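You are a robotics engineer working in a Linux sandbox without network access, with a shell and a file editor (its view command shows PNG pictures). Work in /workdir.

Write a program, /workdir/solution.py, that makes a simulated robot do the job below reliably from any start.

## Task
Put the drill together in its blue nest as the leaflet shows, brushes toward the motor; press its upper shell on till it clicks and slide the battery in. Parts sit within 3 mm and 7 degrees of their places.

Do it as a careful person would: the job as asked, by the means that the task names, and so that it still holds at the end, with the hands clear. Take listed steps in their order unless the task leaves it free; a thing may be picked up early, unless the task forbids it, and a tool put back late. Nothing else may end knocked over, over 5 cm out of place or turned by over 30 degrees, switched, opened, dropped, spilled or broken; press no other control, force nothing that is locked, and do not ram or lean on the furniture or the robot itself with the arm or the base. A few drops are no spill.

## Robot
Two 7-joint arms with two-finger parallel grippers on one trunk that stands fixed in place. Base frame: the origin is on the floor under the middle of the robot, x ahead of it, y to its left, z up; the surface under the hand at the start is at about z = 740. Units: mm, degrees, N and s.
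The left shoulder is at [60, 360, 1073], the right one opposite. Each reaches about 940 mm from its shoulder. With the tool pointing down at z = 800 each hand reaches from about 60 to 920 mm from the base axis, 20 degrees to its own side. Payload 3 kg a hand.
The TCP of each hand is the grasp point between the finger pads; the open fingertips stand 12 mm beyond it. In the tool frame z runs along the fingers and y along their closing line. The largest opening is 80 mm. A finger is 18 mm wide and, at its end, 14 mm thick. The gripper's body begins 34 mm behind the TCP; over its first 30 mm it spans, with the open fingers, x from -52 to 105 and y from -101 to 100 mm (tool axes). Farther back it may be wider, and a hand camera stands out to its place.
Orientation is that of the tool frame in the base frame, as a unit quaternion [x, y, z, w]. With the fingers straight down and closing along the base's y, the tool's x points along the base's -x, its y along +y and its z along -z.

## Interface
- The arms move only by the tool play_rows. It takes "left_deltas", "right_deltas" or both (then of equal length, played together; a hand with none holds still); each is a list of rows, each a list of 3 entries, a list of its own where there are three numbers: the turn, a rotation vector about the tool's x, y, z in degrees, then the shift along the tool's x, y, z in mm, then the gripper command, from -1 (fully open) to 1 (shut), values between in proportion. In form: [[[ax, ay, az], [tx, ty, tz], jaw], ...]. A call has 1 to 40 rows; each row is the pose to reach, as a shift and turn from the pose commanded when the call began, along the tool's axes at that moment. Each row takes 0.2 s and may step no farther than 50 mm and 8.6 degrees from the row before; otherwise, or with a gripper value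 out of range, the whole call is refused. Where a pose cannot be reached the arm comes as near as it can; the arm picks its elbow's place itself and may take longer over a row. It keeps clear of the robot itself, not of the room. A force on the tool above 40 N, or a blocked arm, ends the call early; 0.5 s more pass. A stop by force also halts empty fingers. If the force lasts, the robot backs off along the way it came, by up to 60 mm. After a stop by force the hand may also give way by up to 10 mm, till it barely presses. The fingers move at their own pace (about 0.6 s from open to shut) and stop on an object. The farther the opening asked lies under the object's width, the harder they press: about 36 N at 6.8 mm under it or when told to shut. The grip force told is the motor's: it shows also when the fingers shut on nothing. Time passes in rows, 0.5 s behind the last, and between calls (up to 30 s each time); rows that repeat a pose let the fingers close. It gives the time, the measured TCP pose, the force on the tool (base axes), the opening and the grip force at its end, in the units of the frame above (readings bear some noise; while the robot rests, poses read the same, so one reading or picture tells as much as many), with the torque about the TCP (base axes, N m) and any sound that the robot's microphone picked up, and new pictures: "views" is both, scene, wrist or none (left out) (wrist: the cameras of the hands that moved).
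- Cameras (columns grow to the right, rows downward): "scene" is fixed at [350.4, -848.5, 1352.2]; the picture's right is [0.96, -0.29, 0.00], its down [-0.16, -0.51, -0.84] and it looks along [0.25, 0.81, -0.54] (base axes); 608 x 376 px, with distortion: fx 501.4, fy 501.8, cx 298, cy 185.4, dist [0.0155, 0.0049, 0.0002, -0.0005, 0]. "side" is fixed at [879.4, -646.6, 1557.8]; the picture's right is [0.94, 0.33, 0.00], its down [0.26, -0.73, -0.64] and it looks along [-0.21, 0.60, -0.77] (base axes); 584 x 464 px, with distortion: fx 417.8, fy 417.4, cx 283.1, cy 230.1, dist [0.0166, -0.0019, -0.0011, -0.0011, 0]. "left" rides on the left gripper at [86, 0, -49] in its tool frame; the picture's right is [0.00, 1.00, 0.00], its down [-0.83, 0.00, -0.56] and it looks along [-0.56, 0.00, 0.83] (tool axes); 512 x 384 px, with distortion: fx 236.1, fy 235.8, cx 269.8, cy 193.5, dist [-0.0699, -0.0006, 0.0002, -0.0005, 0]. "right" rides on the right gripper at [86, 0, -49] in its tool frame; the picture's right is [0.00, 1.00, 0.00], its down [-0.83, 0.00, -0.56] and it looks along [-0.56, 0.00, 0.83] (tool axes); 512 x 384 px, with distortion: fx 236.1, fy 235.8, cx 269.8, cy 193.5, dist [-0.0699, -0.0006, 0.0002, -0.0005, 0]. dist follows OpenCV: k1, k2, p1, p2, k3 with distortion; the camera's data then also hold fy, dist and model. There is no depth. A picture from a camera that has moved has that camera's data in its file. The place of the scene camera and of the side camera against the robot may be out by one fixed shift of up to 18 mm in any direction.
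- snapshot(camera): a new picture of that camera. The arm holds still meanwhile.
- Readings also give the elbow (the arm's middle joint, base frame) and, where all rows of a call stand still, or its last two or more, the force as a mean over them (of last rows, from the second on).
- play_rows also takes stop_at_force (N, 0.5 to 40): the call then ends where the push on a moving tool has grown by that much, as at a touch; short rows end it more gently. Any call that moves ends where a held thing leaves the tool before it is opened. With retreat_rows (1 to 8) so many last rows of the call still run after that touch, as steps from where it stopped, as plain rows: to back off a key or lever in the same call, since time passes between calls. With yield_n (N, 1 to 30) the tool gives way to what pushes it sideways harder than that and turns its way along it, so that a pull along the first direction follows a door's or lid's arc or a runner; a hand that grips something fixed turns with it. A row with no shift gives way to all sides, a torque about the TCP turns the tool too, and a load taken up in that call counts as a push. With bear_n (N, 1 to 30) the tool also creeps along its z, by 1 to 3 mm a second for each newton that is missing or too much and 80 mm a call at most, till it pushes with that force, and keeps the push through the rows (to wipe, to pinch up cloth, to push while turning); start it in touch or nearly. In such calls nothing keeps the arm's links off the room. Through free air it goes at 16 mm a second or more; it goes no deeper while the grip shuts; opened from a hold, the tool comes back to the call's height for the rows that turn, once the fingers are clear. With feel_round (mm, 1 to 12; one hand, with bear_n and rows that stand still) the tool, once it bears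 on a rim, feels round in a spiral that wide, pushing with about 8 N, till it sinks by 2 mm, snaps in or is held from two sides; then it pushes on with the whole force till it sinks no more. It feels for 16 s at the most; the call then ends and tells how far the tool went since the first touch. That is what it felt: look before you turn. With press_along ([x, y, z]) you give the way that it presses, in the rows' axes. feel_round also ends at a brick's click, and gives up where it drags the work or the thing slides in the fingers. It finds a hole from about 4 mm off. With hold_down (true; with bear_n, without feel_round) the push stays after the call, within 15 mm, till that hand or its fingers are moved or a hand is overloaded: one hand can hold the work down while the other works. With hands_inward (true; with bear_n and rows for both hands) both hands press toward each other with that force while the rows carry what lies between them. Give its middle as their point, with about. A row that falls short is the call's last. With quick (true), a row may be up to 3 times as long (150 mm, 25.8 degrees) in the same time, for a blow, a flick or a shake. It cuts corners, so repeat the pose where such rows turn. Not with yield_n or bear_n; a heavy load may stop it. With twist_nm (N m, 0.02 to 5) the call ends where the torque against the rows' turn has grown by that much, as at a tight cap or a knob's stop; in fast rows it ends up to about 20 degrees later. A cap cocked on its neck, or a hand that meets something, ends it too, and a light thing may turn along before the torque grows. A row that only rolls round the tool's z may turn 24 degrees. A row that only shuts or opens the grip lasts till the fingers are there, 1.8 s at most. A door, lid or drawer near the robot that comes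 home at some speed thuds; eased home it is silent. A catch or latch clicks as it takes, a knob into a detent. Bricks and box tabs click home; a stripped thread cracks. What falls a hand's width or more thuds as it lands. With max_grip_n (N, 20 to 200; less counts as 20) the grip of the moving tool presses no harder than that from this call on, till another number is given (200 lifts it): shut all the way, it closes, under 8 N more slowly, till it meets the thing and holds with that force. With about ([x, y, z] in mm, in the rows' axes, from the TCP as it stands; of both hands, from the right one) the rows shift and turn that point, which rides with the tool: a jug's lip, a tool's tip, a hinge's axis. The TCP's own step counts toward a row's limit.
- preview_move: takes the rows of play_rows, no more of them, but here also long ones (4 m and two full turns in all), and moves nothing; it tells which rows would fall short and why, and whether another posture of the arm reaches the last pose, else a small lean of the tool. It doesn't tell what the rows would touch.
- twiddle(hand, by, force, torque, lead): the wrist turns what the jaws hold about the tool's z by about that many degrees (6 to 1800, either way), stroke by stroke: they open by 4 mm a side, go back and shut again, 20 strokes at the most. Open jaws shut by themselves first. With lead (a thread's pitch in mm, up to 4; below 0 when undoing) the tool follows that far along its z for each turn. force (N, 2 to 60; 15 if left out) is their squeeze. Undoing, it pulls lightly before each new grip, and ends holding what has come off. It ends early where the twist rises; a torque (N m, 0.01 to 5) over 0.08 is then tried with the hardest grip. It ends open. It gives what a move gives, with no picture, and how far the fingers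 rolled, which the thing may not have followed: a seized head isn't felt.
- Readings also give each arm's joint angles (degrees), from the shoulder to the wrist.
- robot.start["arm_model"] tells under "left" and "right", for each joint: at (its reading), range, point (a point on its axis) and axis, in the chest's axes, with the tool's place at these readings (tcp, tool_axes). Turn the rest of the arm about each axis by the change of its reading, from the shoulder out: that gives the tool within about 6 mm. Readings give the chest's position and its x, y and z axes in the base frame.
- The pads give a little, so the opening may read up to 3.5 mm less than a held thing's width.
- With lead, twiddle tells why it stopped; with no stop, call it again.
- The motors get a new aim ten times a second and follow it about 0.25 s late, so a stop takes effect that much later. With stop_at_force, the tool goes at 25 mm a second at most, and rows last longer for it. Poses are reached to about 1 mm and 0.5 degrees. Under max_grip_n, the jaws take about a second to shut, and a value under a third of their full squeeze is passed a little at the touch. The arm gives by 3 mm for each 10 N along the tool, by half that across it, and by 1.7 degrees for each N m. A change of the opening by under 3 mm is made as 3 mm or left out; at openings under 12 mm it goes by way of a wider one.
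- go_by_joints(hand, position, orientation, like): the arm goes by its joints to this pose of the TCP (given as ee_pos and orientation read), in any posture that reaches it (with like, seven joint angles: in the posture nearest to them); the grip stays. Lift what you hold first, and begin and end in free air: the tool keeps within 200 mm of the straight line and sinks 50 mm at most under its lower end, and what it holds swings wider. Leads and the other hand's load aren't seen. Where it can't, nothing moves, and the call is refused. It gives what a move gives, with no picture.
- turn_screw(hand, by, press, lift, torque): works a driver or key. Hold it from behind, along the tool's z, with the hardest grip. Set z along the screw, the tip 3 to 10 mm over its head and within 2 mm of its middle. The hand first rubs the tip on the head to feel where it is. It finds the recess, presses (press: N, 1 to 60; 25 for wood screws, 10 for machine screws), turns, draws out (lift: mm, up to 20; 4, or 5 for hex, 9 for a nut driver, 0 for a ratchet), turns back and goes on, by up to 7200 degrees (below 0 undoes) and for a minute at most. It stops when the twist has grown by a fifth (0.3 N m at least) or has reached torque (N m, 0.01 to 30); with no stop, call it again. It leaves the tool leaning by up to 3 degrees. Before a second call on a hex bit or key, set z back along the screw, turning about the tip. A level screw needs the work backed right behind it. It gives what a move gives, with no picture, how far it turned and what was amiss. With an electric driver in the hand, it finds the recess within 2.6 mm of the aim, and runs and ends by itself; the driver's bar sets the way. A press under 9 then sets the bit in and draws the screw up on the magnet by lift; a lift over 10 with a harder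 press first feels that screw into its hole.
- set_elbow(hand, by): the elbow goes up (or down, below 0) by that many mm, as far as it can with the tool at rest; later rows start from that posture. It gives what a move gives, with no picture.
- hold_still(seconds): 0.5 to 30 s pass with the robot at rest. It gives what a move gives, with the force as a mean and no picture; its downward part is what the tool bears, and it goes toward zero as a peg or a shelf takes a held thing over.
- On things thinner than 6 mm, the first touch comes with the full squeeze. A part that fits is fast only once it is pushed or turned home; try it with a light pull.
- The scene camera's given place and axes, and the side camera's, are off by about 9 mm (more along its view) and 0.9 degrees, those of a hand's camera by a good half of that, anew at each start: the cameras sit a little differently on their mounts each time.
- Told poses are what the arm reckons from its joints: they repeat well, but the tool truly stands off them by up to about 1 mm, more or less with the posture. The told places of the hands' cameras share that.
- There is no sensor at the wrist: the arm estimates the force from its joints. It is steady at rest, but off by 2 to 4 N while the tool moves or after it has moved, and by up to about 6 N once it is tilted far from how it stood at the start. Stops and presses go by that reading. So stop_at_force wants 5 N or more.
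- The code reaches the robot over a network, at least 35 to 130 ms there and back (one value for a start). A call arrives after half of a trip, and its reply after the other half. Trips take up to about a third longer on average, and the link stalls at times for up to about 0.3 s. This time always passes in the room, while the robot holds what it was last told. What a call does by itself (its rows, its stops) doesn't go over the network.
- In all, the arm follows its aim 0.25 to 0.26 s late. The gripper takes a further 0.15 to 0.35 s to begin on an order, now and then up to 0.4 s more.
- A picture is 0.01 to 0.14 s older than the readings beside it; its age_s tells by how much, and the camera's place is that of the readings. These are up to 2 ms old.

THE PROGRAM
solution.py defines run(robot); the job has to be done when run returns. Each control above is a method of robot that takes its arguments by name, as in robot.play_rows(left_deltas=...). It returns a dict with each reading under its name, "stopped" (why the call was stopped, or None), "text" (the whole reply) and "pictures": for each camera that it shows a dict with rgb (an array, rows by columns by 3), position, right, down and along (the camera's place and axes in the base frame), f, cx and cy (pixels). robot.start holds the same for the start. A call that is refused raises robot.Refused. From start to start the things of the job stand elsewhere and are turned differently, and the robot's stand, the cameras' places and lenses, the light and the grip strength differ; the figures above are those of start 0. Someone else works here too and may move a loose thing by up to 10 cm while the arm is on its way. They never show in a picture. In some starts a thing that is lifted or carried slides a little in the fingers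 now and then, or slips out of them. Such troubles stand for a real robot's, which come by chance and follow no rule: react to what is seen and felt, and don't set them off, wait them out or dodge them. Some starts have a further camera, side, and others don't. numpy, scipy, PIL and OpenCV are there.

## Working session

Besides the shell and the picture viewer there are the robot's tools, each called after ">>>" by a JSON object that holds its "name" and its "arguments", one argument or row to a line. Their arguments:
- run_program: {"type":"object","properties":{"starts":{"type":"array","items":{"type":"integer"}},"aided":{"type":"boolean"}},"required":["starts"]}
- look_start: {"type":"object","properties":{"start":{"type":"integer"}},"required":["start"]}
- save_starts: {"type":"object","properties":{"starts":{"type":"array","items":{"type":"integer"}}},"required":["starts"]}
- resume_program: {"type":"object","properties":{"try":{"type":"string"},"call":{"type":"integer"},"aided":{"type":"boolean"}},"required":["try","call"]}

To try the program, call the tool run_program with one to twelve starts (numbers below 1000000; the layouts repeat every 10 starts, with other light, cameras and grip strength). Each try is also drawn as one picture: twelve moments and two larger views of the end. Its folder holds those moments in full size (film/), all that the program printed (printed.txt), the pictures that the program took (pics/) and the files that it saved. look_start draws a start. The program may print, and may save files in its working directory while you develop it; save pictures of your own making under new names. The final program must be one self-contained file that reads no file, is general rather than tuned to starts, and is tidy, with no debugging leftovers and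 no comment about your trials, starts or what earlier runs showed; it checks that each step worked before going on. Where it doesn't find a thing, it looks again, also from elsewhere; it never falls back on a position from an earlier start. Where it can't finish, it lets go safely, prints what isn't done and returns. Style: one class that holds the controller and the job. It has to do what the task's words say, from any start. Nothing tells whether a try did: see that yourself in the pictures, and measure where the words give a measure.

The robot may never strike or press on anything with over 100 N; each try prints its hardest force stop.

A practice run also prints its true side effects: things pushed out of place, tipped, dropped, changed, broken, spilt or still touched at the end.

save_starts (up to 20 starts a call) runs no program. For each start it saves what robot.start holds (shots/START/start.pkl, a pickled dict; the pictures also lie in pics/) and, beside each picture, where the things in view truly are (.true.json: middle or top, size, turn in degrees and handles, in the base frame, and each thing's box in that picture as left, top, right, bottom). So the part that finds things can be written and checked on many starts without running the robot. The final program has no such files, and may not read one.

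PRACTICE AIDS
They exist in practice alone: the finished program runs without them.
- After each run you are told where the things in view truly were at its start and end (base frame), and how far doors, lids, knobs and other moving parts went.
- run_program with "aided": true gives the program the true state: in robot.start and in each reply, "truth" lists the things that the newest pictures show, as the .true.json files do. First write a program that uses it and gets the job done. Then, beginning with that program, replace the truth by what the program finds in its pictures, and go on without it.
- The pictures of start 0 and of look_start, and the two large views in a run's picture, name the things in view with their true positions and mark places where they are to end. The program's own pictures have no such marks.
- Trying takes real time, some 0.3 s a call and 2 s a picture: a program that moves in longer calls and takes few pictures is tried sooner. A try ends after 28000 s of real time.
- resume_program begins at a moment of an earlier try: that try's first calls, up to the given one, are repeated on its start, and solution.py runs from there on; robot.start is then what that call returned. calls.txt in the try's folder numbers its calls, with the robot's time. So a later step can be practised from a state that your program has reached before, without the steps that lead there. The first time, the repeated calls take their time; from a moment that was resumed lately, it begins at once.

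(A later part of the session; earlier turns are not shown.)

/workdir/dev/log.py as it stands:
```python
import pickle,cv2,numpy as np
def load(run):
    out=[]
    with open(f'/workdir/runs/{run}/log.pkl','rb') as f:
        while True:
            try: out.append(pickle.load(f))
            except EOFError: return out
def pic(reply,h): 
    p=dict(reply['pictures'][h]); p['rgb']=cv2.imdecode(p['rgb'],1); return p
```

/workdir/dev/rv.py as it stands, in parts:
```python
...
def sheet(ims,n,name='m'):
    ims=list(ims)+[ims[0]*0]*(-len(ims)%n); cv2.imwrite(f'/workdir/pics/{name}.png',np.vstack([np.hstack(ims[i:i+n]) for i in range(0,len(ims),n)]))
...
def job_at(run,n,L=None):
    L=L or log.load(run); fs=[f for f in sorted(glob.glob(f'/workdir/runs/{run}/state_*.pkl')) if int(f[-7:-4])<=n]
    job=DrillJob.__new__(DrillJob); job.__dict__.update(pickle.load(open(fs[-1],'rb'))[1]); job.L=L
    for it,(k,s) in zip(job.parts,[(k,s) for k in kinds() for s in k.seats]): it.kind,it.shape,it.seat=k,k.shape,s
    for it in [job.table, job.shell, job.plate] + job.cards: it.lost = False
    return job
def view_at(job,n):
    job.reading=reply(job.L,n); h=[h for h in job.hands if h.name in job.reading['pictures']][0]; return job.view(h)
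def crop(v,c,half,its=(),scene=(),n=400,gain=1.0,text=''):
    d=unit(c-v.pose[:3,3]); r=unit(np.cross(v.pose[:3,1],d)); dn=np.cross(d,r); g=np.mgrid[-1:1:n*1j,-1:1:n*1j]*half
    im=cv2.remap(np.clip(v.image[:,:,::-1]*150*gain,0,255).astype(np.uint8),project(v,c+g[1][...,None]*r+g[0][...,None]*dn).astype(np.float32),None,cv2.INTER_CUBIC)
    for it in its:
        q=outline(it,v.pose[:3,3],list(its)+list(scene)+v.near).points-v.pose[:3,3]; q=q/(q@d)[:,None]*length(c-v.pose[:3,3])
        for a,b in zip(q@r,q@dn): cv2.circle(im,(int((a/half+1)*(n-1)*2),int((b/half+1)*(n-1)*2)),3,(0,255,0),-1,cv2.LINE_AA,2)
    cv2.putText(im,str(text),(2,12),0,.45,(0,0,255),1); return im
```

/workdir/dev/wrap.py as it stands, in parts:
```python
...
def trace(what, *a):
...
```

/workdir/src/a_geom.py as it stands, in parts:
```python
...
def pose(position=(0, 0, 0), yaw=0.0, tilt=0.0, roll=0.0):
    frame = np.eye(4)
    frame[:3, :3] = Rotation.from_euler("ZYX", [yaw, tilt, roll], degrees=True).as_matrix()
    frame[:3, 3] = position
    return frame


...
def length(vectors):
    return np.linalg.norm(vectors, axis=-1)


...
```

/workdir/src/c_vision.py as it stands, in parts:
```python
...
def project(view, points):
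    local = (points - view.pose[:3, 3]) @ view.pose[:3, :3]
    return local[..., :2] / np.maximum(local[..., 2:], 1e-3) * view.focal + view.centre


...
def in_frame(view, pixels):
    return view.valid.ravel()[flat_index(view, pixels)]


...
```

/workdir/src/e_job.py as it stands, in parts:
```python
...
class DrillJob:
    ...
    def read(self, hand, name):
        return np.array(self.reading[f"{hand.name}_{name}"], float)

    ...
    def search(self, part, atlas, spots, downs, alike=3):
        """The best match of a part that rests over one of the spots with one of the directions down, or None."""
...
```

```bash
cd /workdir; cat > dev/jr.sh <<'E'
#!/bin/bash
# brief result of runs: setbacks, examined, last judge (only large errors)
for r in /workdir/runs/$1*; do echo "== $(basename $r)"; grep -E "Setback|EXAMINED|Not done|Traceback" $r/trace.txt | cut -c1-175
grep JUDGE $r/trace.txt | tail -1 | python3 -c "
import sys,re,math
l=sys.stdin.read()[6:].strip(); out=[]; items=l.split(' | ') if l else []
for it in items:
    m=re.match(r'(.{1,7}?) \[(.*)\] y(\S+) t(\S+)',it); d=math.dist(list(map(float,m[2].split())),[0,0,0])
    if d>1.7 or float(m[4])>2 or (abs(float(m[3]))>2 and 'capa' not in it): out.append(it)
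print('JUDGE',len(items),'in view;',' | '.join(out))"
done
E
chmod +x dev/jr.sh; dev/jr.sh 030; grep -E "Setback|PLAN|TILT" runs/030_start39/trace.txt | cut -c1-150
```

```text
== 030_start34
Setback: the brush holder slipped out of the fingers.
#58 EXAMINED brush holder [470 61 753] up [-0.00 0.00 -1.00] yaw -27 score 0.76 truth [([470.0, 61.0, 752.0], 152.0, 0)] cpu 117
Setback: there is no way to take the brush holder.
#64 EXAMINED brush holder [470 62 752] up [0.00 0.00 1.00] yaw 152 score 0.73 truth [([470.0, 61.0, 752.0], 152.0, 0)] cpu 150
Setback: the reversing lever slipped out of the fingers.
#135 EXAMINED reversing lever [633 9 757] up [0.00 0.00 1.00] yaw 5 score 0.68 truth [([633.0, 9.0, 757.0], 4.0, 0)] cpu 180
Setback: the capacitor slipped out of the fingers.
#321 EXAMINED capacitor [617 28 747] up [1.00 -0.01 0.01] yaw -160 score 0.79 truth [([617.0, 28.0, 747.0], -106.0, 90)] cpu 226
#336 EXAMINED capacitor [522 60 746] up [1.00 -0.01 0.01] yaw -140 score 0.78 truth [([521.0, 60.0, 746.0], -108.0, 90)] cpu 254
#356 EXAMINED capacitor [485 -123 803] up [0.00 0.00 1.00] yaw 156 score 0.52 truth [([485.0, -123.0, 803.0], -98.0, 0)] cpu 272
JUDGE 15 in view; reversi [-1.0 -0.5 -0.9] y0 t5
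== 030_start35
Setback: the work light stands otherwise than it seemed.
Setback: the belt clip slipped out of the fingers.
#194 EXAMINED belt clip [619 41 757] up [0.00 0.00 1.00] yaw 113 score 0.31 truth [([619.0, 40.0, 757.0], 113.0, 0)] cpu 141
#206 EXAMINED belt clip [619 41 757] up [0.00 -0.00 1.00] yaw 113 score 0.32 truth [([619.0, 40.0, 757.0], 113.0, 0)] cpu 160
#210 EXAMINED belt clip [720 68 750] up [-0.00 -0.00 -1.00] yaw -1 score 0.02 truth [([619.0, 40.0, 757.0], 113.0, 0)] cpu 179
#242 EXAMINED belt clip [619 41 757] up [0.00 -0.00 1.00] yaw 113 score 0.31 truth [([619.0, 40.0, 757.0], 113.0, 0)] cpu 213
#248 EXAMINED belt clip [773 -526 750] up [-0.00 -0.00 1.00] yaw -9 score 0.25 truth [([619.0, 40.0, 757.0], 113.0, 0)] cpu 239
JUDGE 15 in view; gear un [-1.9 -0.9 0.0] y1 t0 | reversi [-0.9 -0.4 -0.9] y-0 t5
== 030_start36
Setback: the belt clip is not where it was.
#204 EXAMINED belt clip [535 176 751] up [-0.00 0.00 1.00] yaw 96 score 0.22 truth [([535.0, 176.0, 751.0], 96.0, 0)] cpu 154
#216 EXAMINED belt clip [535 176 751] up [-0.00 0.00 1.00] yaw 96 score 0.27 truth [([535.0, 176.0, 751.0], 96.0, 0)] cpu 177
#220 EXAMINED belt clip [398 117 758] up [0.42 -0.85 -0.32] yaw 49 score 0.12 truth [([535.0, 176.0, 751.0], 96.0, 0)] cpu 199
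#252 EXAMINED belt clip [535 177 751] up [-0.00 0.00 1.00] yaw 96 score 0.24 truth [([535.0, 176.0, 751.0], 96.0, 0)] cpu 242
#258 EXAMINED belt clip [777 -527 746] up [0.00 1.00 -0.00] yaw 144 score 0.24 truth [([535.0, 176.0, 751.0], 96.0, 0)] cpu 280
JUDGE 15 in view; reversi [-1.0 -0.5 -0.9] y0 t4
== 030_start37
Setback: the motor is not where it was.
#224 EXAMINED motor [369 -75 759] up [0.00 0.00 1.00] yaw -173 score 0.50 truth [([369.0, -75.0, 758.0], -173.0, 139)] cpu 164
JUDGE 15 in view; motor [-0.2 0.8 0.0] y-1 t139 | reversi [-0.6 0.8 -0.9] y0 t5 | belt cl [-0.3 -0.5 0.1] y0 t4
== 030_start38
Setback: the trigger switch slipped out of the fingers.
#305 EXAMINED trigger switch [396 81 756] up [-0.00 0.00 1.00] yaw 30 score 0.66 truth [([396.0, 81.0, 756.0], 30.0, 0)] cpu 163
JUDGE 15 in view; reversi [-1.0 -0.5 -0.9] y0 t6
== 030_start39
Setback: the brush holder stands otherwise than it seemed.
Setback: the brush holder stands otherwise than it seemed.
Setback: the brush holder stands otherwise than it seemed.
Setback: the brush holder stands otherwise than it seemed.
Setback: the brush holder stands otherwise than it seemed.
Setback: the brush holder stands otherwise than it seemed.
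Setback: the brush holder stands otherwise than it seemed.
Setback: the brush holder stands otherwise than it seemed.
Setback: the fingers did not close on the brush holder.
#97 EXAMINED brush holder [484 256 746] up [0.15 -0.76 -0.63] yaw 112 score 0.33 truth [([662.0, 237.0, 752.0], 33.0, 0)] cpu 129
#109 EXAMINED brush holder [478 253 752] up [0.00 -0.00 -1.00] yaw 17 score 0.30 truth [([662.0, 237.0, 752.0], 33.0, 0)] cpu 147
#141 EXAMINED brush holder [662 237 752] up [-0.00 -0.00 1.00] yaw 36 score 0.42 truth [([662.0, 237.0, 752.0], 33.0, 0)] cpu 196
Setback: the reversing lever is not where it was.
#244 EXAMINED reversing lever [480 255 751] up [-0.00 0.00 1.00] yaw 109 score 0.75 truth [([480.0, 255.0, 751.0], 109.0, 0)] cpu 254
Setback: the reversing lever is not where it was.
#267 EXAMINED reversing lever [465 204 751] up [-0.00 0.00 1.00] yaw 113 score 0.73 truth [([465.0, 204.0, 751.0], 112.0, 0)] cpu 273
Setback: the control board slipped out of the fingers.
#473 EXAMINED control board [721 -214 754] up [-1.00 0.00 0.00] yaw -71 score 0.78 truth [([721.0, -214.0, 753.0], -108.0, 90)] cpu 336
#493 EXAMINED control board [493 -326 804] up [0.00 0.00 1.00] yaw 100 score 0.66 truth [([493.0, -326.0, 804.0], 101.0, 0)] cpu 356
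Setback: the capacitor slipped out of the fingers.
#523 EXAMINED capacitor [639 -168 761] up [0.00 -0.00 1.00] yaw -141 score 0.66 truth [([639.0, -168.0, 761.0], -127.0, 0)] cpu 380
JUDGE 15 in view; reversi [0.1 0.6 -0.9] y1 t5 | belt cl [1.4 1.1 0.1] y-0 t2
#47 PLAN brush holder right cost 1 at [505 128 766 156 0 0] w 12 25   cpu 106 t 139
Setback: the brush holder stands otherwise than it seemed.
#49 PLAN brush holder right cost 1 at [505 129 766 -20 -0 0] w 12 25   cpu 107 t 146
#70 PLAN brush holder right cost 10 at [479 254 766 33 0 -0] w 12 25   cpu 110 t 187
Setback: the brush holder stands otherwise than it seemed.
#72 PLAN brush holder right cost 8 at [479 255 766 106 -0 0] w 12 25   cpu 110 t 193
Setback: the brush holder stands otherwise than it seemed.
#74 PLAN brush holder right cost 10 at [481 253 766 16 -0 0] w 12 25   cpu 111 t 197
Setback: the brush holder stands otherwise than it seemed.
#76 PLAN brush holder right cost 13 at [476 254 766 103 -0 0] w 12 25   cpu 111 t 201
Setback: the brush holder stands otherwise than it seemed.
#78 PLAN brush holder right cost 20 at [480 252 766 109 0 -0] w 12 25   cpu 111 t 205
Setback: the brush holder stands otherwise than it seemed.
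#80 PLAN brush holder right cost 10 at [481 253 766 198 -0 0] w 12 25   cpu 112 t 207
Setback: the brush holder stands otherwise than it seemed.
#82 PLAN brush holder right cost 26 at [480 256 766 109 -0 0] w 12 25   cpu 112 t 211
Setback: the brush holder stands otherwise than it seemed.
#84 PLAN brush holder right cost 31 at [481 252 766 106 -0 -0] w 12 25   cpu 113 t 216
#90 TILT yellow reversing lever 1 t 226.2
#91 TILT yellow reversing lever 0 t 227.8
Setback: the fingers did not close on the brush holder.
#142 PLAN brush holder left cost 6 at [663 236 766 -54 -0 -0] w 12 25  to [461 -41 766 -54 0 0] cpu 197 t 409
#156 PLAN brush holder right cost 1 at [461 -41 766 126 0 0] w 12 25   cpu 199 t 456
#177 PLAN dust filter right cost 1 at [475 175 768 129 -0 0] w 30 43   cpu 202 t 495
#199 PLAN reversing lever left cost 10 at [665 236 764 -143 0 -0] w 9 22   cpu 205 t 538
Setback: the reversing lever is not where it was.
#247 PLAN reversing lever right cost 12 at [480 255 764 199 -0 0] w 9 22   cpu 254 t 690
Setback: the reversing lever is not where it was.
#270 PLAN reversing lever right cost 6 at [465 204 764 203 -0 0] w 9 22   cpu 274 t 778
#275 TILT yellow reversing lever 1 t 793.1
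#289 TILT yellow reversing lever 2 t 814.8
#292 PLAN work light right cost 0 at [575 170 764 145 0 0] w 11 24   cpu 277 t 818
#309 TILT yellow reversing lever 4 t 847.5
#310 TILT yellow reversing lever 5 t 848.4
#316 PLAN speed slide left cost 14 at [759 58 764 -163 -0 0] w 17 30   cpu 280 t 860
#340 PLAN belt clip left cost 1 at [669 136 764 -143 0 0] w 12 25   cpu 285 t 908
#356 TILT belt clip 1 t 943.3
#361 PLAN motor right cost 16 at [792 -4 764 178 24 -0] w 68 77  to [440 -80 763 178 24 0] cpu 288 t 955
#373 PLAN motor right cost 4 at [440 -70 767 88 0 0] w 36 49   cpu 290 t 985
#385 TILT yellow reversing lever 6 t 1012.2
#386 TILT yellow reversing lever 7 t 1014.0
#386 TILT belt clip 6 t 1014.0
#387 TILT yellow reversing lever 6 t 1015.7
#391 PLAN gear unit left cost 9 at [773 163 766 -113 24 -0] w 40 58  to [526 153 766 -50 24 -0] cpu 295 t 1025
#404 PLAN gear unit right cost 6 at [526 153 763 -50 0 0] w 40 53   cpu 297 t 1056
#419 TILT yellow reversing lever 7 t 1088.9
#419 TILT belt clip 5 t 1088.9
#420 TILT belt clip 6 t 1090.9
#423 PLAN terminal block right cost 3 at [751 -23 770 9 -0 0] w 26 39  to [440 -60 770 9 0 0] cpu 301 t 1094
#434 PLAN terminal block right cost 0 at [440 -60 770 99 0 0] w 9 22   cpu 303 t 1121
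#451 PLAN control board right cost 0 at [721 -244 771 69 -0 -0] w 26 39   cpu 307 t 1154
Setback: the control board slipped out of the fingers.
#474 PLAN control board right cost 11 at [721 -214 761 55 -12 -0] w 9 22 battery to [492 -317 804 100 78 0] cpu 336 t 1223
#494 PLAN control board right cost 0 at [496 -325 819 10 0 0] w 26 39   cpu 356 t 1305
#513 PLAN capacitor right cost 0 at [660 -248 770 69 -0 -0] w 13 26   cpu 360 t 1359
Setback: the capacitor slipped out of the fingers.
#524 PLAN capacitor right cost 0 at [640 -169 777 -51 0 -0] w 13 26   cpu 381 t 1389
#539 PLAN trigger switch right cost 6 at [426 28 778 40 -0 0] w 26 39   cpu 384 t 1443
#555 PLAN upper shell right cost 3 at [710 -370 755 24 -0 -0] w 50 63   cpu 388 t 1474
#576 PLAN battery right cost 0 at [493 -324 772 55 0 0] w 50 63   cpu 396 t 1531
#615 TILT belt clip 4 t 1618.9
#616 TILT belt clip 1 t 1621.3
#621 TILT yellow reversing lever 5 t 1633.1
#622 TILT belt clip 2 t 1635.6
```

```bash
cd /workdir && cat src/d_search.py
```

```text
# ---------------------------------------------------------------- searching

EDGE, RING = -1, -2


def tints(colours):
    """Red and blue against green, and brightness, all as logarithms."""
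    logs = np.log(colours + 0.08)
    return np.stack([logs[..., 0] - logs[..., 1], logs[..., 2] - logs[..., 1], logs.mean(-1)], -1)


def likeness(features, material):
    """How usual tints are for a material: its hue is steady, its depth and brightness less so."""
    usual = tints(COLOURS[material, :3] * (1 - COLOURS[material, 3] / 2))
    depth, hue = length(usual[:2]), np.arctan2(usual[1], usual[0])
    spread = np.array([0.035 + 0.28 * depth, 0.03 + 0.03 * depth, 0.38 if material else 0.2])
    scaled = (features - usual.astype(np.float32)) @ (pose(yaw=np.degrees(hue))[:3, :3] / spread).astype(np.float32)
    return np.exp(-0.5 * dot(scaled, scaled)) / spread.prod()


def grown(mask, size=5):
    return cv2.dilate(mask.astype(np.uint8), np.ones((size, size), np.uint8)) > 0


def silhouettes(view, items):
    """The material and the outline in pixels of each solid of the things."""
    return [(material, cv2.convexHull(np.clip(project(view, apply(item.pose, points)), -5000, 5000).astype(np.int32)))
            for item in items for points, material in zip(item.shape.solids, item.shape.material)]


def painted(view, outlines, filled=True):
    mask = np.zeros(view.valid.shape, np.uint8)
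    for _, corners in outlines:
        cv2.drawContours(mask, [corners], 0, 1, cv2.FILLED if filled else 1)
    return grown(mask)


def cover(view, items):
    """The pixels that the things hide."""
    return painted(view, silhouettes(view, items))


def evidence(view, known=(), hidden=()):
    """Maps of a picture for searching. Known things are background; what hidden ones cover is left out.

    An edge is a complex number whose angle is twice that of its normal.
    """
    smooth, outlines = cv2.GaussianBlur(view.image, None, 0.6), silhouettes(view, known)
    features = tints(smooth)
    level = cv2.medianBlur(np.clip(features[::4, ::4, 2] * 100 + 150, 100, 180).astype(np.uint8), 15)
    features[..., 2] -= cv2.resize((level.astype(np.float32) - 150) / 100, view.valid.shape[::-1])
    usual = likeness(features, MATERIAL["table"]) * grown(~painted(view, outlines), 9)
    for material in {material for material, _ in outlines}:
        mask = painted(view, [solid for solid in outlines if solid[0] == material])
        usual[mask] = np.maximum(usual[mask], likeness(features[mask], material))
    dx, dy = (cv2.Sobel(np.log(smooth + 0.25), cv2.CV_32F, a, 1 - a, scale=1 / 8) for a in (1, 0))
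    doubled = ((dx + 1j * dy) ** 2).sum(2)
    size = np.sqrt(abs(doubled))
    strength = np.clip((size - 0.012) / (1.4 * cv2.blur(size, (7, 7)) + 0.015), 0, 1)
    fresh = strength * (~painted(view, outlines, filled=False) | grown(usual < 1))
    return Record(view=view, features=features, usual=usual, odds={}, blurred={},
                  ground=0.85 * usual + 0.05 * likeness(features, MATERIAL["plate"]) + 0.2,
                  edges=doubled / (size ** 2 + 1e-9) * (0.7 * fresh + 0.3 * strength),
                  busy=cv2.blur(np.maximum(fresh, usual < 1), (9, 9)),
                  free=view.valid & ~cover(view, [*hidden, *view.near]))


def odds(maps, material):
    """For each pixel, the log odds of a material against the background."""
    if material not in maps.odds:
        chance = 0.9 * likeness(maps.features, material) + 0.03 * maps.usual + 0.2
        maps.odds[material] = (np.log(chance / maps.ground) / 5).astype(np.float16).ravel()
    return maps.odds[material]


def blurred(maps, blur):
    if blur not in maps.blurred:
        edges = maps.edges * maps.free
        real, imaginary = (cv2.GaussianBlur(part.copy(), None, blur) for part in (edges.real, edges.imag))
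        maps.blurred[blur] = ((real + 1j * imaginary) * np.hypot(1, blur)).astype(np.complex64).ravel()
    return maps.blurred[blur]


def spaced(rows, count, weight):
    """So many of the rows, spread by their weights (column 6), which then sum to weight."""
    chosen = rows[np.searchsorted(np.cumsum(rows[:, 6]), (np.arange(count) + 0.5) / count * rows[:, 6].sum())]
    chosen[:, 6] = weight / count
    return chosen


def template(body, towards):
    """Samples of a shape seen from a direction in its frame: edges, faces and a ring about it.

    Rows hold point, edge direction, weight and material (or EDGE or RING).
    """
    key = tuple(np.round(5 * unit(towards)))
    if key not in body.templates:
        way = unit(np.array(key))
        item, eye = thing(body, np.eye(4)), body.middle + way * (150 + 2 * body.radius)
        edge = outline(item, eye, [item], 0.8)
        lines = np.c_[edge.points, np.cross(edge.across, way), edge.size, np.full(len(edge.size), EDGE)]
        faces = body.faces[body.faces[:, 3:6] @ way > 0.1]
        faces = faces[::1 + len(faces) // 300]
        faces = faces[cast([item], eye, faces[:, :3])[0] > 0.9999]
        faces[:, 6] *= faces[:, 3:6] @ way
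        side = unit(np.cross(way, [0.3, 0.2, 0.1]))
        outward = np.array([side * np.cos(a) + np.cross(way, side) * np.sin(a) for a in np.arange(16) * np.pi / 8])
        ring = body.corners[(outward @ body.corners.T).argmax(1)] + 9 * outward
        body.templates[key] = np.concatenate([spaced(lines, 80, 0.7), spaced(faces, 48, 0.3),
                                              np.c_[ring, outward, np.full((16, 2), [0.5 / 16, RING])]])
    return body.templates[key]


def scores(maps, body, centres, turns, blur=0.5):
    """How well a shape fits a picture, for each place of its middle and each turn."""
    view = maps.view
    eye, axes = view.pose[:3, 3], view.pose[:3, :3]
    stride = 2 if blur > 1 else 1
    rows = np.array([template(body, (eye - centres.mean(0)) @ turn)[::stride] for turn in turns])
    to_camera = turns.transpose(0, 2, 1) @ axes
    local = (((centres - eye) @ axes).astype(np.float32)[:, None, None]
             + ((rows[..., :3] - body.middle) @ to_camera).astype(np.float32))
    index = flat_index(view, local[..., :2] / np.maximum(local[..., 2:], 1) * view.focal + view.centre)
    mean, along = local.mean(0), rows[..., 3:6] @ to_camera
    tangent = unit(along[..., :2] * mean[..., 2:] - mean[..., :2] * along[..., 2:])
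    values = np.empty(index.shape, np.float32)
    for material in np.unique(rows[..., 7]).astype(int):
        mine = rows[..., 7] == material
        if material == EDGE:
            values[:, mine] = -(blurred(maps, blur)[index[:, mine]] * (tangent[mine] @ [1, -1j]) ** 2).real
        elif material == RING:
            values[:, mine] = -maps.busy.ravel()[index[:, mine]]
        else:
            values[:, mine] = odds(maps, material)[index[:, mine]]
    return stride * dot(values * maps.free.ravel()[index], rows[..., 6])


def best_maps(atlas, point, count=3):
    """The pictures that show a point best."""
    around = point + 10 * np.r_[np.eye(3), -np.eye(3), np.zeros((3, 3))]
    shown = [maps.free.ravel()[flat_index(maps.view, project(maps.view, around))].mean() for maps in atlas]
    order = np.argsort([length(maps.view.pose[:3, 3] - point) + 300 * (1 - share) for maps, share in zip(atlas, shown)])
    return [atlas[i] for i in order if shown[i] > 0.4][:count]


def grid(centre, reach, pitch):
    """Points on a level grid about a centre."""
    x, y = (np.arange(-(r // pitch), r // pitch + 1) * pitch for r in np.broadcast_to(reach, 2))
    return centre + np.stack(np.broadcast_arrays(x[:, None], y, 0.0), -1).reshape(-1, 3)


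def yawed(turn, angles):
    return np.array([pose(yaw=angle)[:3, :3] @ turn for angle in angles])


def matches(body, atlas, centres, turns, pitch):
    """The fair matches of a coarse search, as (score, place, turn)."""
    seen = busy = 0
    for maps in atlas:
        index = flat_index(maps.view, project(maps.view, centres))
        seen = seen + maps.free.ravel()[index]
        busy = busy + maps.free.ravel()[index] * (maps.busy.ravel()[index] > 0.1)
    centres = centres[(seen > 0) & (busy >= 0.6 * seen * (body.radius < 35))]
    tiles = np.unique(centres[:, :2] // (10 * pitch), axis=0, return_inverse=True)[1].ravel()
    for tile in set(tiles):
        places = centres[tiles == tile]
        chosen = best_maps(atlas, places.mean(0))
        total = sum(scores(maps, body, places, turns,
                           1.5 if length(places[0] - maps.view.pose[:3, 3]) > 45 * pitch else 3) for maps in chosen)
        if chosen:
            total /= max(len(chosen), min(len(atlas), 2))
            yield from ((total[i, j], places[i], turns[j]) for i, j in zip(*np.nonzero(total > 0.7 * total.max())))


def polish(body, atlas, place, turn, scene, pitch=4.0, sweep=15.0, loose=False):
    """Search finely near a guess and fit the edges; the thing with its score, or None.

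    It keeps its height and lean unless it is loose.
    """
    chosen, steps = best_maps(atlas, place), np.linspace(-1, 1, 7)
    if not chosen:
        return None
    shifts = np.array(list(product(steps, steps, steps[::2] if loose else [0])))
    spins = np.array(list(product(steps[::3], repeat=3) if loose else product([0], [0], steps)))
    for share, blur in ((0.8, 1.5), (0.5, 1.0), (0.3, 0.5)) if loose else ((1, 1.0), (1 / 3, 0.5)):
        places = place + 1.5 * pitch * share * shifts
        turns = Rotation.from_rotvec(sweep * share * spins, degrees=True).as_matrix() @ turn
        total = sum(scores(maps, body, places, turns, blur) for maps in chosen)
        i, j = np.unravel_index(total.argmax(), total.shape)
        place, turn = places[i], turns[j]
    item, up = thing(body, centred(body, place, turn)), abs(turn[2])
    freedom = (2, 2, 2, 6, 6, 6) if loose else np.r_[2 - 1.7 * up, 5 * up]
    refine(item, [maps.view for maps in chosen], scene, freedom, (2.5, 1.5))
    item.score = sum(scores(maps, body, middle(item)[None], item.pose[None, :3, :3]).item()
                     for maps in chosen) / max(len(chosen), min(len(atlas), 2))
    return item


def identify(body, atlas, trials, scene, pitch, count=8, alike=3, loose=False):
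    """The best match of a shape, or None; a trial is an array of places for its middle with one of turns.

    So many guesses are polished, no more than alike of them at one place.
    """
    found, guesses = [match for trial in trials for match in matches(body, atlas, *trial, pitch)], []
    for _, place, turn in sorted(found, key=lambda match: -match[0]):
        rivals = [other for spot, other in guesses if length(place - spot) < max(3 * pitch, body.radius)]
        if len(rivals) < alike and all(np.trace(turn.T @ other) < 2.4 for other in rivals):
            guesses.append((place, turn))
        if len(guesses) == count:
            break
    items = [polish(body, atlas, place, turn, scene, pitch, loose=loose) for place, turn in guesses]
    return max(filter(None, items), key=lambda item: item.score, default=None)


def head_down(item, views, scene):
    """Whether the grey end of a thing, which is its top, shows where its foot was thought to be."""
    total = 0.0
    for view, side in product(views, SIDES):
        points = apply(item.pose, grid(np.array([0, 0, (1 + side) * item.shape.middle[2]]), 2.5, 1.25))
        eye, pixels = view.pose[:3, 3], project(view, points)
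        facing = side * item.pose[:3, 2] @ unit(eye - points[0])
        if facing > 0.25 and in_frame(view, pixels).all() and cast(scene + view.near, eye, points)[0].min() > 0.99:
            colours = sample(view.image, pixels[None])[0] + 0.01
            total += side * facing * (np.percentile(1 - colours.min(1) / colours.max(1), 25) - 0.34)
    return total > 0


def unrolled(item, axis):
    """The pose of a round thing, turned about its axis till its y is level."""
    turns = item.pose[:3, :3] @ Rotation.from_rotvec(np.outer(range(360), axis), degrees=True).as_matrix()
    return centred(item.shape, middle(item), turns[(turns[:, 2] @ (1, 0, 1)).argmax()])


def sphere(count):
    """Directions strewn evenly all round."""
    z, around = np.linspace(-1, 1, count), 2.39996 * np.arange(count)
    return np.c_[np.sqrt(1 - z ** 2) * np.cos(around), np.sqrt(1 - z ** 2) * np.sin(around), z]


def rough_shift(views, body, frame):
    """How far a camera is off its told place, from views of a shape on the table with the tool down and turned.

    Returns the shift in the tool's frame, and the shape's pose.
    """
    level = TABLE + body.middle[2]
    places = np.concatenate([grid(np.r_[apply(frame, body.middle)[:2], level + z], 42, 3) for z in range(-21, 22, 3)])
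    yaws = heading(frame) + np.arange(-3, 4, 1.5)
    total = np.array([scores(evidence(view), body, places, yawed(np.eye(3), yaws), 3) for view in views])
    total = total.reshape(len(views), 15, -1, len(yaws))
    z, yaw = np.unravel_index(total.max(2).sum(0).argmax(), (15, len(yaws)))
    seen = places.reshape(15, -1, 3)[z, total[:, z, :, yaw].argmax(1)]
    (place, shift), *_ = np.linalg.lstsq([[1, -view.tool[:2, 0] @ [1, 1j]] for view in views],
                                         seen[:, :2] @ [1, 1j], rcond=None)
    return ((shift.real, -shift.imag, seen[0, 2] - level),
            centred(body, np.array([place.real, place.imag, level]), pose(yaw=yaws[yaw])[:3, :3]))


def card_scores(atlas, feet, yaw):
    """How well a card's white margin stands out against what lies beyond, for places of its foot."""
    pairs = [[(2.5, y, 0), (-4, y, 0)] for y in range(-200, 201, 20)]
    pairs += [[(x, 207 * s, 0), (x, 214 * s, 0)] for x in range(5, 80, 8) for s in SIDES]
    points, total = feet[:, None, None] + apply(pose(yaw=yaw) @ CARD_FACE, pairs), 0
    for maps in atlas:
        index = flat_index(maps.view, project(maps.view, points))
        margin, beyond = np.moveaxis(maps.features[..., 2].ravel()[index], 2, 0)
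        total += (np.clip(5 * (margin - beyond), -1, 1) * (margin > -0.15) * maps.free.ravel()[index].all(2)).mean(1)
    return total


def find_card(atlas, foot, reach):
    """The pose of a tent card with the middle of its foot within reach of a guess, or None."""
    yaw = 0
    for area, sweep in (((100, 0), 12), ((6, reach), 0), ((6, 6), 3)):
        feet, yaws = grid(foot, area, 2), yaw + np.arange(-sweep, sweep + 1)
        total = np.array([card_scores(atlas, feet, angle) for angle in yaws])
        i, j = np.unravel_index(total.argmax(), total.shape)
        yaw, foot = yaws[i], feet[j]
    return pose(foot, yaw) if total.max() > 0.5 else None
```

```bash
cd /workdir && cat src/c_vision.py; for r in runs/029* runs/030*; do echo $r $(grep -m15 " found " $r/trace.txt | sed -E "s/.*found (...)[a-z ]* \(.*, (.*)\)/\1 \2/" | tr '\n' ' '); done
```

```text
# ---------------------------------------------------------------- pictures

def table_colour(rgb, guess):
    """The colour of the table in a picture, or the guess if little of it shows."""
    spots = rgb[:2 * len(rgb) // 3:4, ::4].reshape(-1, 3) + 1.0
    tint, usual = np.log(spots[:, ::2] / spots[:, 1:2]), np.log(guess[::2] / guess[1])
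    for radius in (0.15, 0.08, 0.05):
        plain = (length(tint - usual) < radius) & (spots[:, 1] > 70)
        if plain.mean() < 0.25:
            return guess
        usual = np.median(tint[plain], axis=0)
    return np.percentile(spots[plain, 1], 70) * np.exp([usual[0], 0, usual[1]])


def camera_pose(picture):
    axes = Rotation.from_matrix(np.array([picture["right"], picture["down"], picture["along"]]).T)
    return nudge(np.r_[picture["position"], axes.as_rotvec(degrees=True)])


def straighten(picture, white):
    """A picture without lens distortion, coloured against white, with its valid pixels."""
    rows, columns = picture["rgb"].shape[:2]
    lens = np.array([[picture["f"], 0, picture["cx"]], [0, picture.get("fy", picture["f"]), picture["cy"]], [0, 0, 1]])
    wide = lens + [[0, 0, 40], [0, 0, 24], [0, 0, 0]]
    source, _ = cv2.initUndistortRectifyMap(lens, np.array(picture.get("dist", np.zeros(5)), float), None, wide,
                                            (columns + 80, rows + 24), cv2.CV_32FC2)
    image = cv2.remap((picture["rgb"] / white).astype(np.float32), source, None, cv2.INTER_CUBIC, None,
                      cv2.BORDER_REPLICATE)
    valid = np.pad(((source > 3) & (source < (columns - 4, rows - 4))).all(2)[1:-1, 1:-1], 1)
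    return Record(image=np.maximum(image, 0), valid=valid, focal=wide[[0, 1], [0, 1]], centre=wide[:2, 2])


def project(view, points):
    local = (points - view.pose[:3, 3]) @ view.pose[:3, :3]
    return local[..., :2] / np.maximum(local[..., 2:], 1e-3) * view.focal + view.centre


def rays(view, pixels):
    return np.c_[(pixels - view.centre) / view.focal, np.ones(len(pixels))] @ view.pose[:3, :3].T


def sample(image, pixels):
    """Interpolated picture values at a two-dimensional array of pixels."""
    return cv2.remap(image, pixels.astype(np.float32), None, cv2.INTER_LINEAR, borderMode=cv2.BORDER_REPLICATE)


def flat_index(view, pixels):
    """Index of the nearest pixel; what lies outside falls on the invalid border."""
    rows, columns = view.valid.shape
    return (np.clip(pixels[..., 1] + 0.5, 0, rows - 1).astype(np.int32) * columns
            + np.clip(pixels[..., 0] + 0.5, 0, columns - 1).astype(np.int32))


def in_frame(view, pixels):
    return view.valid.ravel()[flat_index(view, pixels)]


def shaded(material, normal):
    return COLOURS[material, :3] * (1 - COLOURS[material, 3:4] * (1 - normal[:, 2:]))


def outline(item, eye, scene, crease=0.5):
    """The edge samples of a thing that show from eye, with the colour step expected across each."""
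    edges = item.shape.edges
    towards = apply(inverse(item.pose), eye) - edges[:, :3]
    one, two = dot(towards, edges[:, 6:9]) > 0, dot(towards, edges[:, 9:12]) > 0
    edges = edges[(one != two) | (one & (dot(edges[:, 6:9], edges[:, 9:12]) < crease))]
    points, along = apply(item.pose, edges[:, :3]), edges[:, 3:6] @ item.pose[:3, :3].T
    depth = length(points - eye)
    shows = cast(scene, eye, points)[0] > 1 - 0.3 / depth
    points, along, depth, size = points[shows], along[shows], depth[shows], edges[shows, 12]
    across = unit(np.cross(points - eye, along))
    (share_a, material_a, normal_a), (share_b, material_b, normal_b) = (
        cast(scene, eye, points + side * across) for side in (0.35, -0.35))
    alike = material_a == material_b
    flush = alike & (dot(normal_a, normal_b) > crease) & (
        abs(np.minimum(share_a, 9) - np.minimum(share_b, 9)) * depth < 2.5)
    step = shaded(material_a, normal_a) - shaded(material_b, normal_b)
    step[(material_a < 0) | (material_b < 0) | (length(step) < 0.45)] = 0
    size = size * length(np.cross(unit(points - eye), along))
    return Record(points=points[~flush], across=across[~flush], step=unit(step[~flush]), size=size[~flush])


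def profiles(item, view, scene, reach):
    """Edge strength along the normal of each shown edge sample, in half pixels out to reach."""
    edge = outline(item, view.pose[:3, 3], scene)
    pixels = project(view, edge.points)
    keep = in_frame(view, pixels)
    if not keep.any():
        return None
    points, pixels, step = edge.points[keep], pixels[keep], edge.step[keep]
    slopes = np.stack([project(view, points + 0.1 * axis) - pixels for axis in np.eye(3)], -1) * 10
    along = np.cross(edge.across[keep], unit(points - view.pose[:3, 3]))
    tangent = unit(dot(slopes, along[:, None]))
    normal = tangent[:, ::-1] * [1, -1]
    normal *= np.sign(dot(normal, dot(slopes, edge.across[keep][:, None])))[:, None]
    offsets = np.arange(-reach - 1, reach + 1.1, 0.5)
    line = pixels[:, None] + offsets[:, None] * normal[:, None]
    colours = sum(sample(view.image, line + k * tangent[:, None]) for k in (-1, 0, 1)) / 3
    change = (colours[:, 2:] - colours[:, :-2]) / (colours[:, 2:] + colours[:, :-2] + 0.5).mean(2, keepdims=True)
    strength = np.where(step.any(1)[:, None], np.maximum(dot(change, step[:, None]), 0), length(change))
    gradient = (slopes * normal[..., None]).sum(1)
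    return Record(points=points, gradient=gradient, strength=strength, offsets=offsets[1:-1],
                  size=edge.size[keep] * length(gradient))


def peaks(profile):
    """Offset in pixels of the best edge on each profile, and how much it is to be trusted."""
    strength, offsets = profile.strength, profile.offsets
    before, here, after = strength[:, :-2], strength[:, 1:-1], strength[:, 2:]
    merit = here * ((here >= before) & (here > after)) * np.exp(-0.5 * (offsets[1:-1] / offsets[-2]) ** 2)
    rows, best = np.arange(len(merit)), merit.argmax(1)
    a, b, c = before[rows, best], here[rows, best], after[rows, best]
    offset = offsets[1:-1][best] + 0.25 * np.clip((c - a) / np.maximum(2 * b - a - c, 1e-9), -1, 1)
    trust = np.clip((merit.max(1) - 0.02) / 0.08, 0, 1)
    return offset, trust * np.minimum(profile.size, 3) / 3


def levers(profile, frame):
    """Pixel shift of each edge sample for each of the six small motions of a frame."""
    gradient = profile.gradient @ frame[:3, :3]
    return np.c_[gradient, np.radians(np.cross(apply(inverse(frame), profile.points), gradient))]


def solve(rows, offsets, trust, stiffness, strain, scale):
    """Robust least squares step under a prior, and its covariance."""
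    step = np.zeros(rows.shape[1])
    for widen in (3, 2, 1, 1, 1):
        weight = trust / (1 + ((offsets - rows @ step) / (scale * widen)) ** 2) / 0.5 ** 2
        normal = (rows.T * weight) @ rows + np.diag(stiffness)
        step = np.linalg.solve(normal, rows.T @ (weight * offsets) - stiffness * strain)
    return step, np.linalg.inv(normal)


def refine(item, views, scene, freedom, reaches=(4, 2.5, 1.5, 1.5)):
    """Fit a thing's pose to the edges in views; freedom is the prior's spread along its own axes.

    Returns the share of its outline that lies on picture edges, and the pose's spread.
    """
    start, stiffness = item.pose, 1 / np.maximum(freedom, 1e-3) ** 2
    support, spread = 0.0, np.array(freedom, float)
    for reach in reaches:
        found = [profiles(item, view, [item] + scene + view.near, reach) for view in views]
        found = [profile for profile in found if profile]
        if not found:
            break
        rows = np.concatenate([levers(profile, item.pose) for profile in found])
        offsets, trust = np.concatenate([peaks(profile) for profile in found], axis=1)
        step, covariance = solve(rows, offsets, trust, stiffness, six(inverse(start) @ item.pose), reach / 4)
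        item.pose = item.pose @ nudge(step)
        whole = sum(np.minimum(profile.size, 3).sum() / 3 for profile in found)
        support = trust @ (abs(offsets - rows @ step) < 0.8) / whole
        spread = np.sqrt(np.diag(covariance))
    return support, spread


def calibrate(views, camera, nest, scene):
    """Fit a camera's pose on its tool together with the poses of shell and plate; returns the first."""
    shell, plate = nest
    start, stiffness = camera, 1 / np.array([5, 5, 5, 1, 1, 1, 5, 5, 0.01, 0.01, 0.01, 0.5,
                                             0.3, 0.3, 0.01, 0.01, 0.01, 0.1]) ** 2
    for reach in (10, 7, 5, 3, 2, 1.5):
        rows, edges = [], []
        for view, item in product(views, nest):
            view.pose = view.tool @ camera
            profile = profiles(item, view, nest + scene + view.near, reach)
            if profile:
                own = levers(profile, item.pose)
                rows.append(np.c_[-levers(profile, view.pose), own, own * (item is plate)])
                edges.append(peaks(profile))
        strain = np.r_[six(inverse(start) @ camera), np.zeros(6), six(inverse(shell.pose) @ plate.pose)]
        step, _ = solve(np.concatenate(rows), *np.concatenate(edges, 1), stiffness, strain, reach / 4)
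        camera = camera @ nudge(step[:6])
        shell.pose, plate.pose = shell.pose @ nudge(step[6:12]), plate.pose @ nudge(step[6:12] + step[12:])
    for view in views:
        view.pose = view.tool @ camera
    return camera
runs/029_start30 upp 0.75 bat 0.69 gea 0.38 mot 0.37 tri 0.56 con 0.67 cap 0.7 spe 0.67 ter 0.5 dus 0.51 rev 0.65 bru 0.59 bru 0.57 bel 0.4 wor 0.25
runs/029_start31 upp 0.56 bat 0.52 gea 0.36 mot 0.44 tri 0.59 con 0.69 cap 0.64 spe 0.59 ter 0.47 dus 0.5 rev 0.62 bru 0.74 bru 0.57 bel 0.34 wor 0.27
runs/029_start32 upp 0.67 bat 0.73 gea 0.43 mot 0.25 tri 0.7 con 0.46 cap 0.62 spe 0.67 ter 0.45 dus 0.45 rev 0.55 bru 0.77 bru 0.74 bel 0.33 wor 0.33
runs/029_start33 upp 0.82 bat 0.54 gea 0.38 mot 0.44 tri 0.71 con 0.84 cap 0.73 spe 0.66 ter 0.29 dus 0.49 rev 0.53 bru 0.68 bru 0.67 bel 0.28 wor 0.25
runs/030_start34 upp 0.81 bat 0.51 gea 0.45 mot 0.46 tri 0.74 con 0.7 cap 0.7 spe 0.68 ter 0.55 dus 0.54 rev 0.62 bru 0.77 bru 0.47 bel 0.33 wor 0.4
runs/030_start35 upp 0.84 bat 0.66 gea 0.41 mot 0.42 tri 0.52 con 0.74 cap 0.69 spe 0.69 ter 0.37 dus 0.51 rev 0.69 bru 0.76 bru 0.75 bel 0.41 wor 0.24
runs/030_start36 upp 0.82 bat 0.74 gea 0.37 mot 0.39 tri 0.62 con 0.43 cap 0.77 spe 0.62 ter 0.44 dus 0.44 rev 0.65 bru 0.58 bru 0.57 bel 0.36 wor 0.33
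runs/030_start37 upp 0.68 bat 0.64 gea 0.38 mot 0.47 tri 0.56 con 0.74 cap 0.65 spe 0.56 ter 0.48 dus 0.51 rev 0.68 bru 0.73 bru 0.7 bel 0.3 wor 0.28
runs/030_start38 upp 0.82 bat 0.6 gea 0.37 mot 0.43 tri 0.67 con 0.6 cap 0.73 spe 0.55 ter 0.45 dus 0.54 rev 0.35 bru 0.73 bru 0.68 bel 0.37 wor 0.31
runs/030_start39 upp 0.61 bat 0.77 gea 0.3 mot 0.45 tri 0.53 con 0.89 cap 0.77 spe 0.65 ter 0.21 dus 0.49 rev 0.36 bru 0.69 bru 0.16 bel 0.3 wor 0.35
```

```bash
cd /workdir && export OMP_NUM_THREADS=1 && grep -m15 " found " runs/030_start39/trace.txt | tail -6; grep calib runs/030_start39/trace.txt; cat > /tmp/v.py <<'E'
exec(open('/workdir/dev/rv.py').read())
run='030_start39'; L=log.load(run); job=job_at(run,47,L)
V=[(e[0],view_at(job,e[0])) for e in L if 0<e[0]<46 and e[3].get('pictures')]
ims=[]
for c in ([662,237,752],[478,254,751],[504,129,752]):
    c=np.array(c,float)
    ok=[(length(v.pose[:3,3]-c),n,v) for n,v in V if in_frame(v,project(v,c[None])).all()]
    ok.sort(key=lambda x:x[0])
    for d,n,v in ok[:4]: ims.append(crop(v,c,40,n=280,text='%d d%.0f'%(n,d)))
sheet(ims,4)
E
python3 /tmp/v.py
```

```text
#44 found dust filter ('[475 175 754]', 129, 0.49)
#44 found reversing lever ('[665 236 751]', -53, 0.36)
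#44 found brush holder ('[506 127 752]', -114, 0.69)
#44 found brush holder ('[478 253 752]', 123, 0.16)
#44 found belt clip ('[677 142 751]', -143, 0.3)
#44 found work light ('[575 170 751]', 145, 0.35)
#22 calib right shift [2.8 -0.3 -3.0] support 0.79 [2.8 -0.8 -2.7 -0.2 -0.0 0.2] nest [698.7 -83.8 740.0] -89.94 cpu 16
#44 calib left shift [-12.0 -3.5 9.0] support 0.77 [-10.2 -3.4 7.5 -0.0 -0.3 0.3] nest [698.7 -84.1 740.0] -89.98 cpu 27
```

View /workdir/pics/m.png

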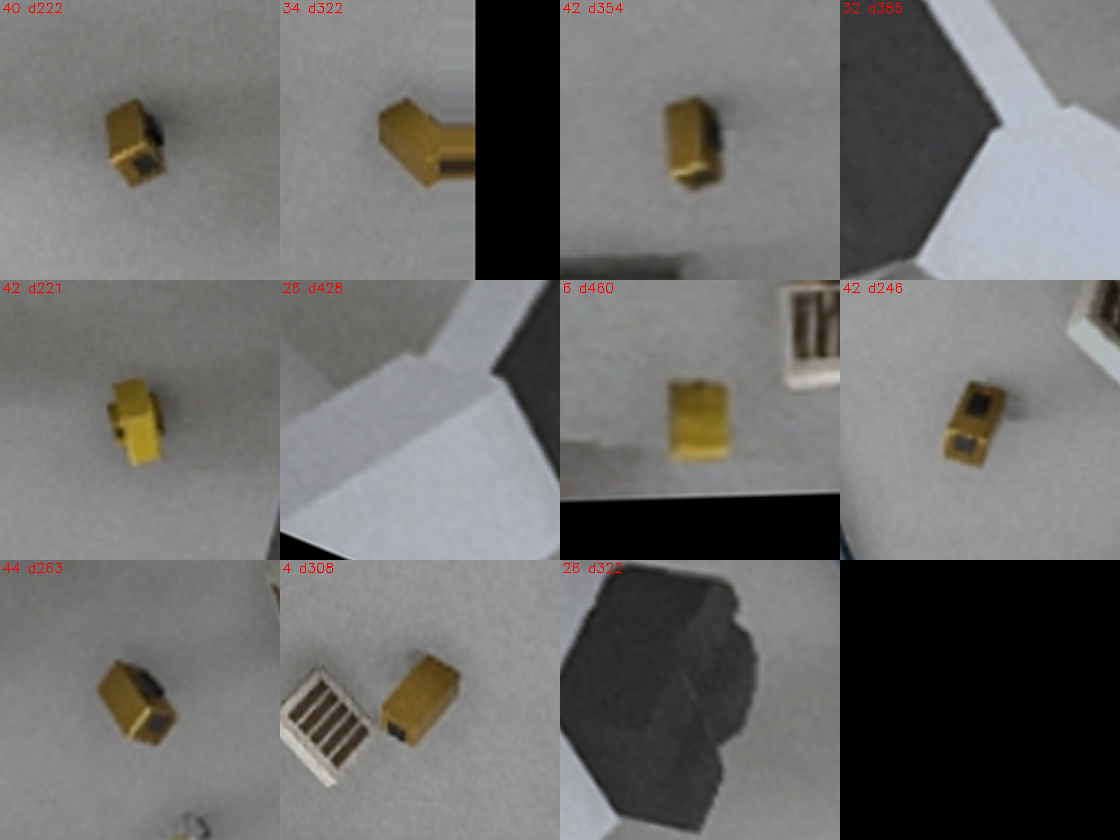

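```bash
cd /workdir && cat > dev/sc.py <<'E'
import glob,re,sys,collections,numpy as np
np.set_printoptions(suppress=True,precision=2,linewidth=200)
R=collections.defaultdict(list); N=collections.defaultdict(list); X=collections.defaultdict(list); W=collections.defaultdict(list)
for f in sorted(glob.glob('/workdir/runs/0*/trace.txt')):
    if int(f.split('/')[-2][:3])<int(sys.argv[1]): continue
    L=open(f).read().split('\n')
    for i,l in enumerate(L):
        m=re.search(r'recognise (.*) \[(.*)\] newest (\S+)',l)
        if m and m[3]!='None':
            s=max(float(x) for x in m[2].split(',') if 'None' not in x)
            (W if 'not where' in L[i+1] else R)[m[1]].append(s); 
            if 'not where' not in L[i+1]: N[m[1]].append(float(m[3]))
        m=re.search(r'EXAMINED (.*?) \[(.*?)\].*score (\S+) truth (.*) cpu',l)
        if m:
            t=eval(m[4]); ok=any(np.linalg.norm(np.array(m[2].split(),float)-x[0])<5 for x in t)
            X[m[1]].append(m[3]+('' if ok else '?' if not t else 'x'))
for k in R: print('%-16s n%4d low'%(k,len(R[k])),np.sort(R[k])[:6],'p10 %.2f med %.2f'%(np.percentile(R[k],10),np.median(R[k])),'newest',np.sort(N[k])[:3],'refused',W[k],'exam',*X[k])
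E
python3 dev/sc.py 24
```

```text
brush holder     n 208 low [0.22 0.23 0.24 0.25 0.26 0.27] p10 0.45 med 0.79 newest [0.09 0.16 0.19] refused [-0.22, 0.13, 0.16] exam 0.79 0.11x 0.13x 0.11x 0.06x 0.11x 0.37 0.41 0.76 0.77 0.72 0.76 0.73 0.33x 0.30x 0.42
dust filter      n  97 low [0.3  0.33 0.44 0.44 0.47 0.48] p10 0.53 med 0.65 newest [0.2  0.22 0.32] refused [0.26] exam 0.58
reversing lever  n 113 low [0.24 0.29 0.32 0.32 0.33 0.34] p10 0.41 med 0.67 newest [0.1  0.15 0.18] refused [0.19, 0.25, -0.11, 0.29, -0.2, 0.19] exam 0.33x 0.35 0.68 0.75 0.73
work light       n  91 low [0.2  0.27 0.27 0.27 0.27 0.28] p10 0.31 med 0.40 newest [0.2  0.21 0.22] refused [0.2] exam
speed slide      n  82 low [0.51 0.55 0.56 0.57 0.58 0.62] p10 0.65 med 0.73 newest [0.51 0.55 0.58] refused [] exam
belt clip        n  81 low [0.19 0.2  0.21 0.21 0.22 0.22] p10 0.23 med 0.32 newest [0.15 0.17 0.17] refused [0.15, 0.13, 0.15, 0.17, 0.23] exam 0.31 0.32 0.02x 0.31 0.25x 0.22 0.27 0.12x 0.24 0.24x
motor            n 100 low [0.21 0.28 0.28 0.29 0.29 0.3 ] p10 0.32 med 0.45 newest [0.06 0.24 0.26] refused [0.16, -0.11] exam 0.50
gear unit        n  78 low [0.25 0.27 0.29 0.29 0.29 0.3 ] p10 0.30 med 0.36 newest [0.11 0.12 0.15] refused [-0.11] exam 0.48 0.43
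terminal block   n  84 low [0.24 0.26 0.27 0.28 0.29 0.3 ] p10 0.31 med 0.43 newest [0.08 0.16 0.16] refused [-0.04] exam
control board    n  87 low [0.35 0.54 0.6  0.6  0.61 0.61] p10 0.67 med 0.81 newest [0.35 0.6  0.61] refused [] exam 0.78 0.66
capacitor        n  87 low [0.51 0.52 0.53 0.55 0.57 0.59] p10 0.61 med 0.69 newest [0.51 0.52 0.53] refused [] exam 0.79 0.78 0.52 0.66
trigger switch   n  81 low [0.17 0.23 0.24 0.31 0.35 0.36] p10 0.38 med 0.61 newest [0.17 0.22 0.23] refused [0.15] exam 0.62 0.39 0.41 0.39 0.66
upper shell      n  72 low [0.33 0.34 0.34 0.35 0.35 0.35] p10 0.36 med 0.49 newest [0.15 0.15 0.23] refused [] exam
battery          n  88 low [0.31 0.31 0.31 0.32 0.47 0.51] p10 0.59 med 0.74 newest [0.36 0.37 0.37] refused [] exam 0.76
```

```bash
cd /workdir && export OMP_NUM_THREADS=1 && sed -n '/PLAN belt/,/#20[45]/p' runs/030_start36/trace.txt | head -14 | cut -c1-160; cat > /tmp/v.py <<'E'
import cv2,glob,numpy as np
fs=sorted(glob.glob('/workdir/runs/030_start36/tile_*.jpg'))
fs=[f for f in fs if 200<=int(f.split('_')[-2])<=275]+[f for f in sorted(glob.glob('/workdir/runs/030_start35/tile_*.jpg')) if 175<=int(f.split('_')[-2])<=250]
ims=[cv2.imread(f) for f in fs][:30]; n=6
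ims+=[ims[0]*0]*(-len(ims)%n); cv2.imwrite('/workdir/pics/m.png',np.vstack([np.hstack(ims[i:i+n]) for i in range(0,len(ims),n)]))
E
python3 /tmp/v.py
```

```text
#196 PLAN belt clip right cost 5 at [534 187 764 95 0 0] w 12 25   cpu 138 t 444
#197   . r [529.2 246.2 832.2] miss [0.2 0.4 0.3 -0.2 -0.0 0.0] F [-0.3 0.0 1.3] gap 24.0 0.1  
#197   recognise belt clip [0.36] newest 0.36
#198   . r [533.2 185.6 782.6] miss [0.1 0.8 0.0 0.0 -0.2 0.1] F [0.1 -0.1 1.2] gap 24.0 0.1  
#198   recognise belt clip [0.23] newest 0.05
Setback: the belt clip is not where it was.
#199   . l [660.3 330.2 1280.2] miss [-0.8 -0.0 0.2 -0.1 0.1 0.0] F [2.2 0.0 0.6] gap 36.1 0.0  
#200   . r [559.4 -200.1 1019.4] miss [0.6 -0.1 0.6 -0.1 0.1 0.1] F [-0.2 1.1 0.7] gap 24.0 0.0  
#201 note parked right [7.30 10.30 -5.20 74.50 1.10 95.10 2.40] None
#202   . l [564.3 175.8 835.0] miss [-0.5 0.3 0.0 -0.0 -0.1 0.0] F [1.6 1.0 1.1] gap 80.1 0.1  
#203   . l [534.9 146.0 834.7] miss [0.1 0.0 0.3 0.2 0.1 -0.1] F [1.7 1.5 0.0] gap 80.1 0.1  
#204   . l [534.5 176.4 834.5] miss [-0.3 0.5 0.5 -0.2 -0.1 0.2] F [1.9 0.4 2.1] gap 80.1 0.0  
#261 PLAN belt clip left cost 4 at [534 186 764 -84 -0 -0] w 12 25   cpu 281 t 749
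#262   . l [539.2 126.2 833.2] miss [-0.4 -1.4 -0.7 0.2 -0.2 0.1] F [2.1 0.7 1.6] gap 24.9 0.0  
```

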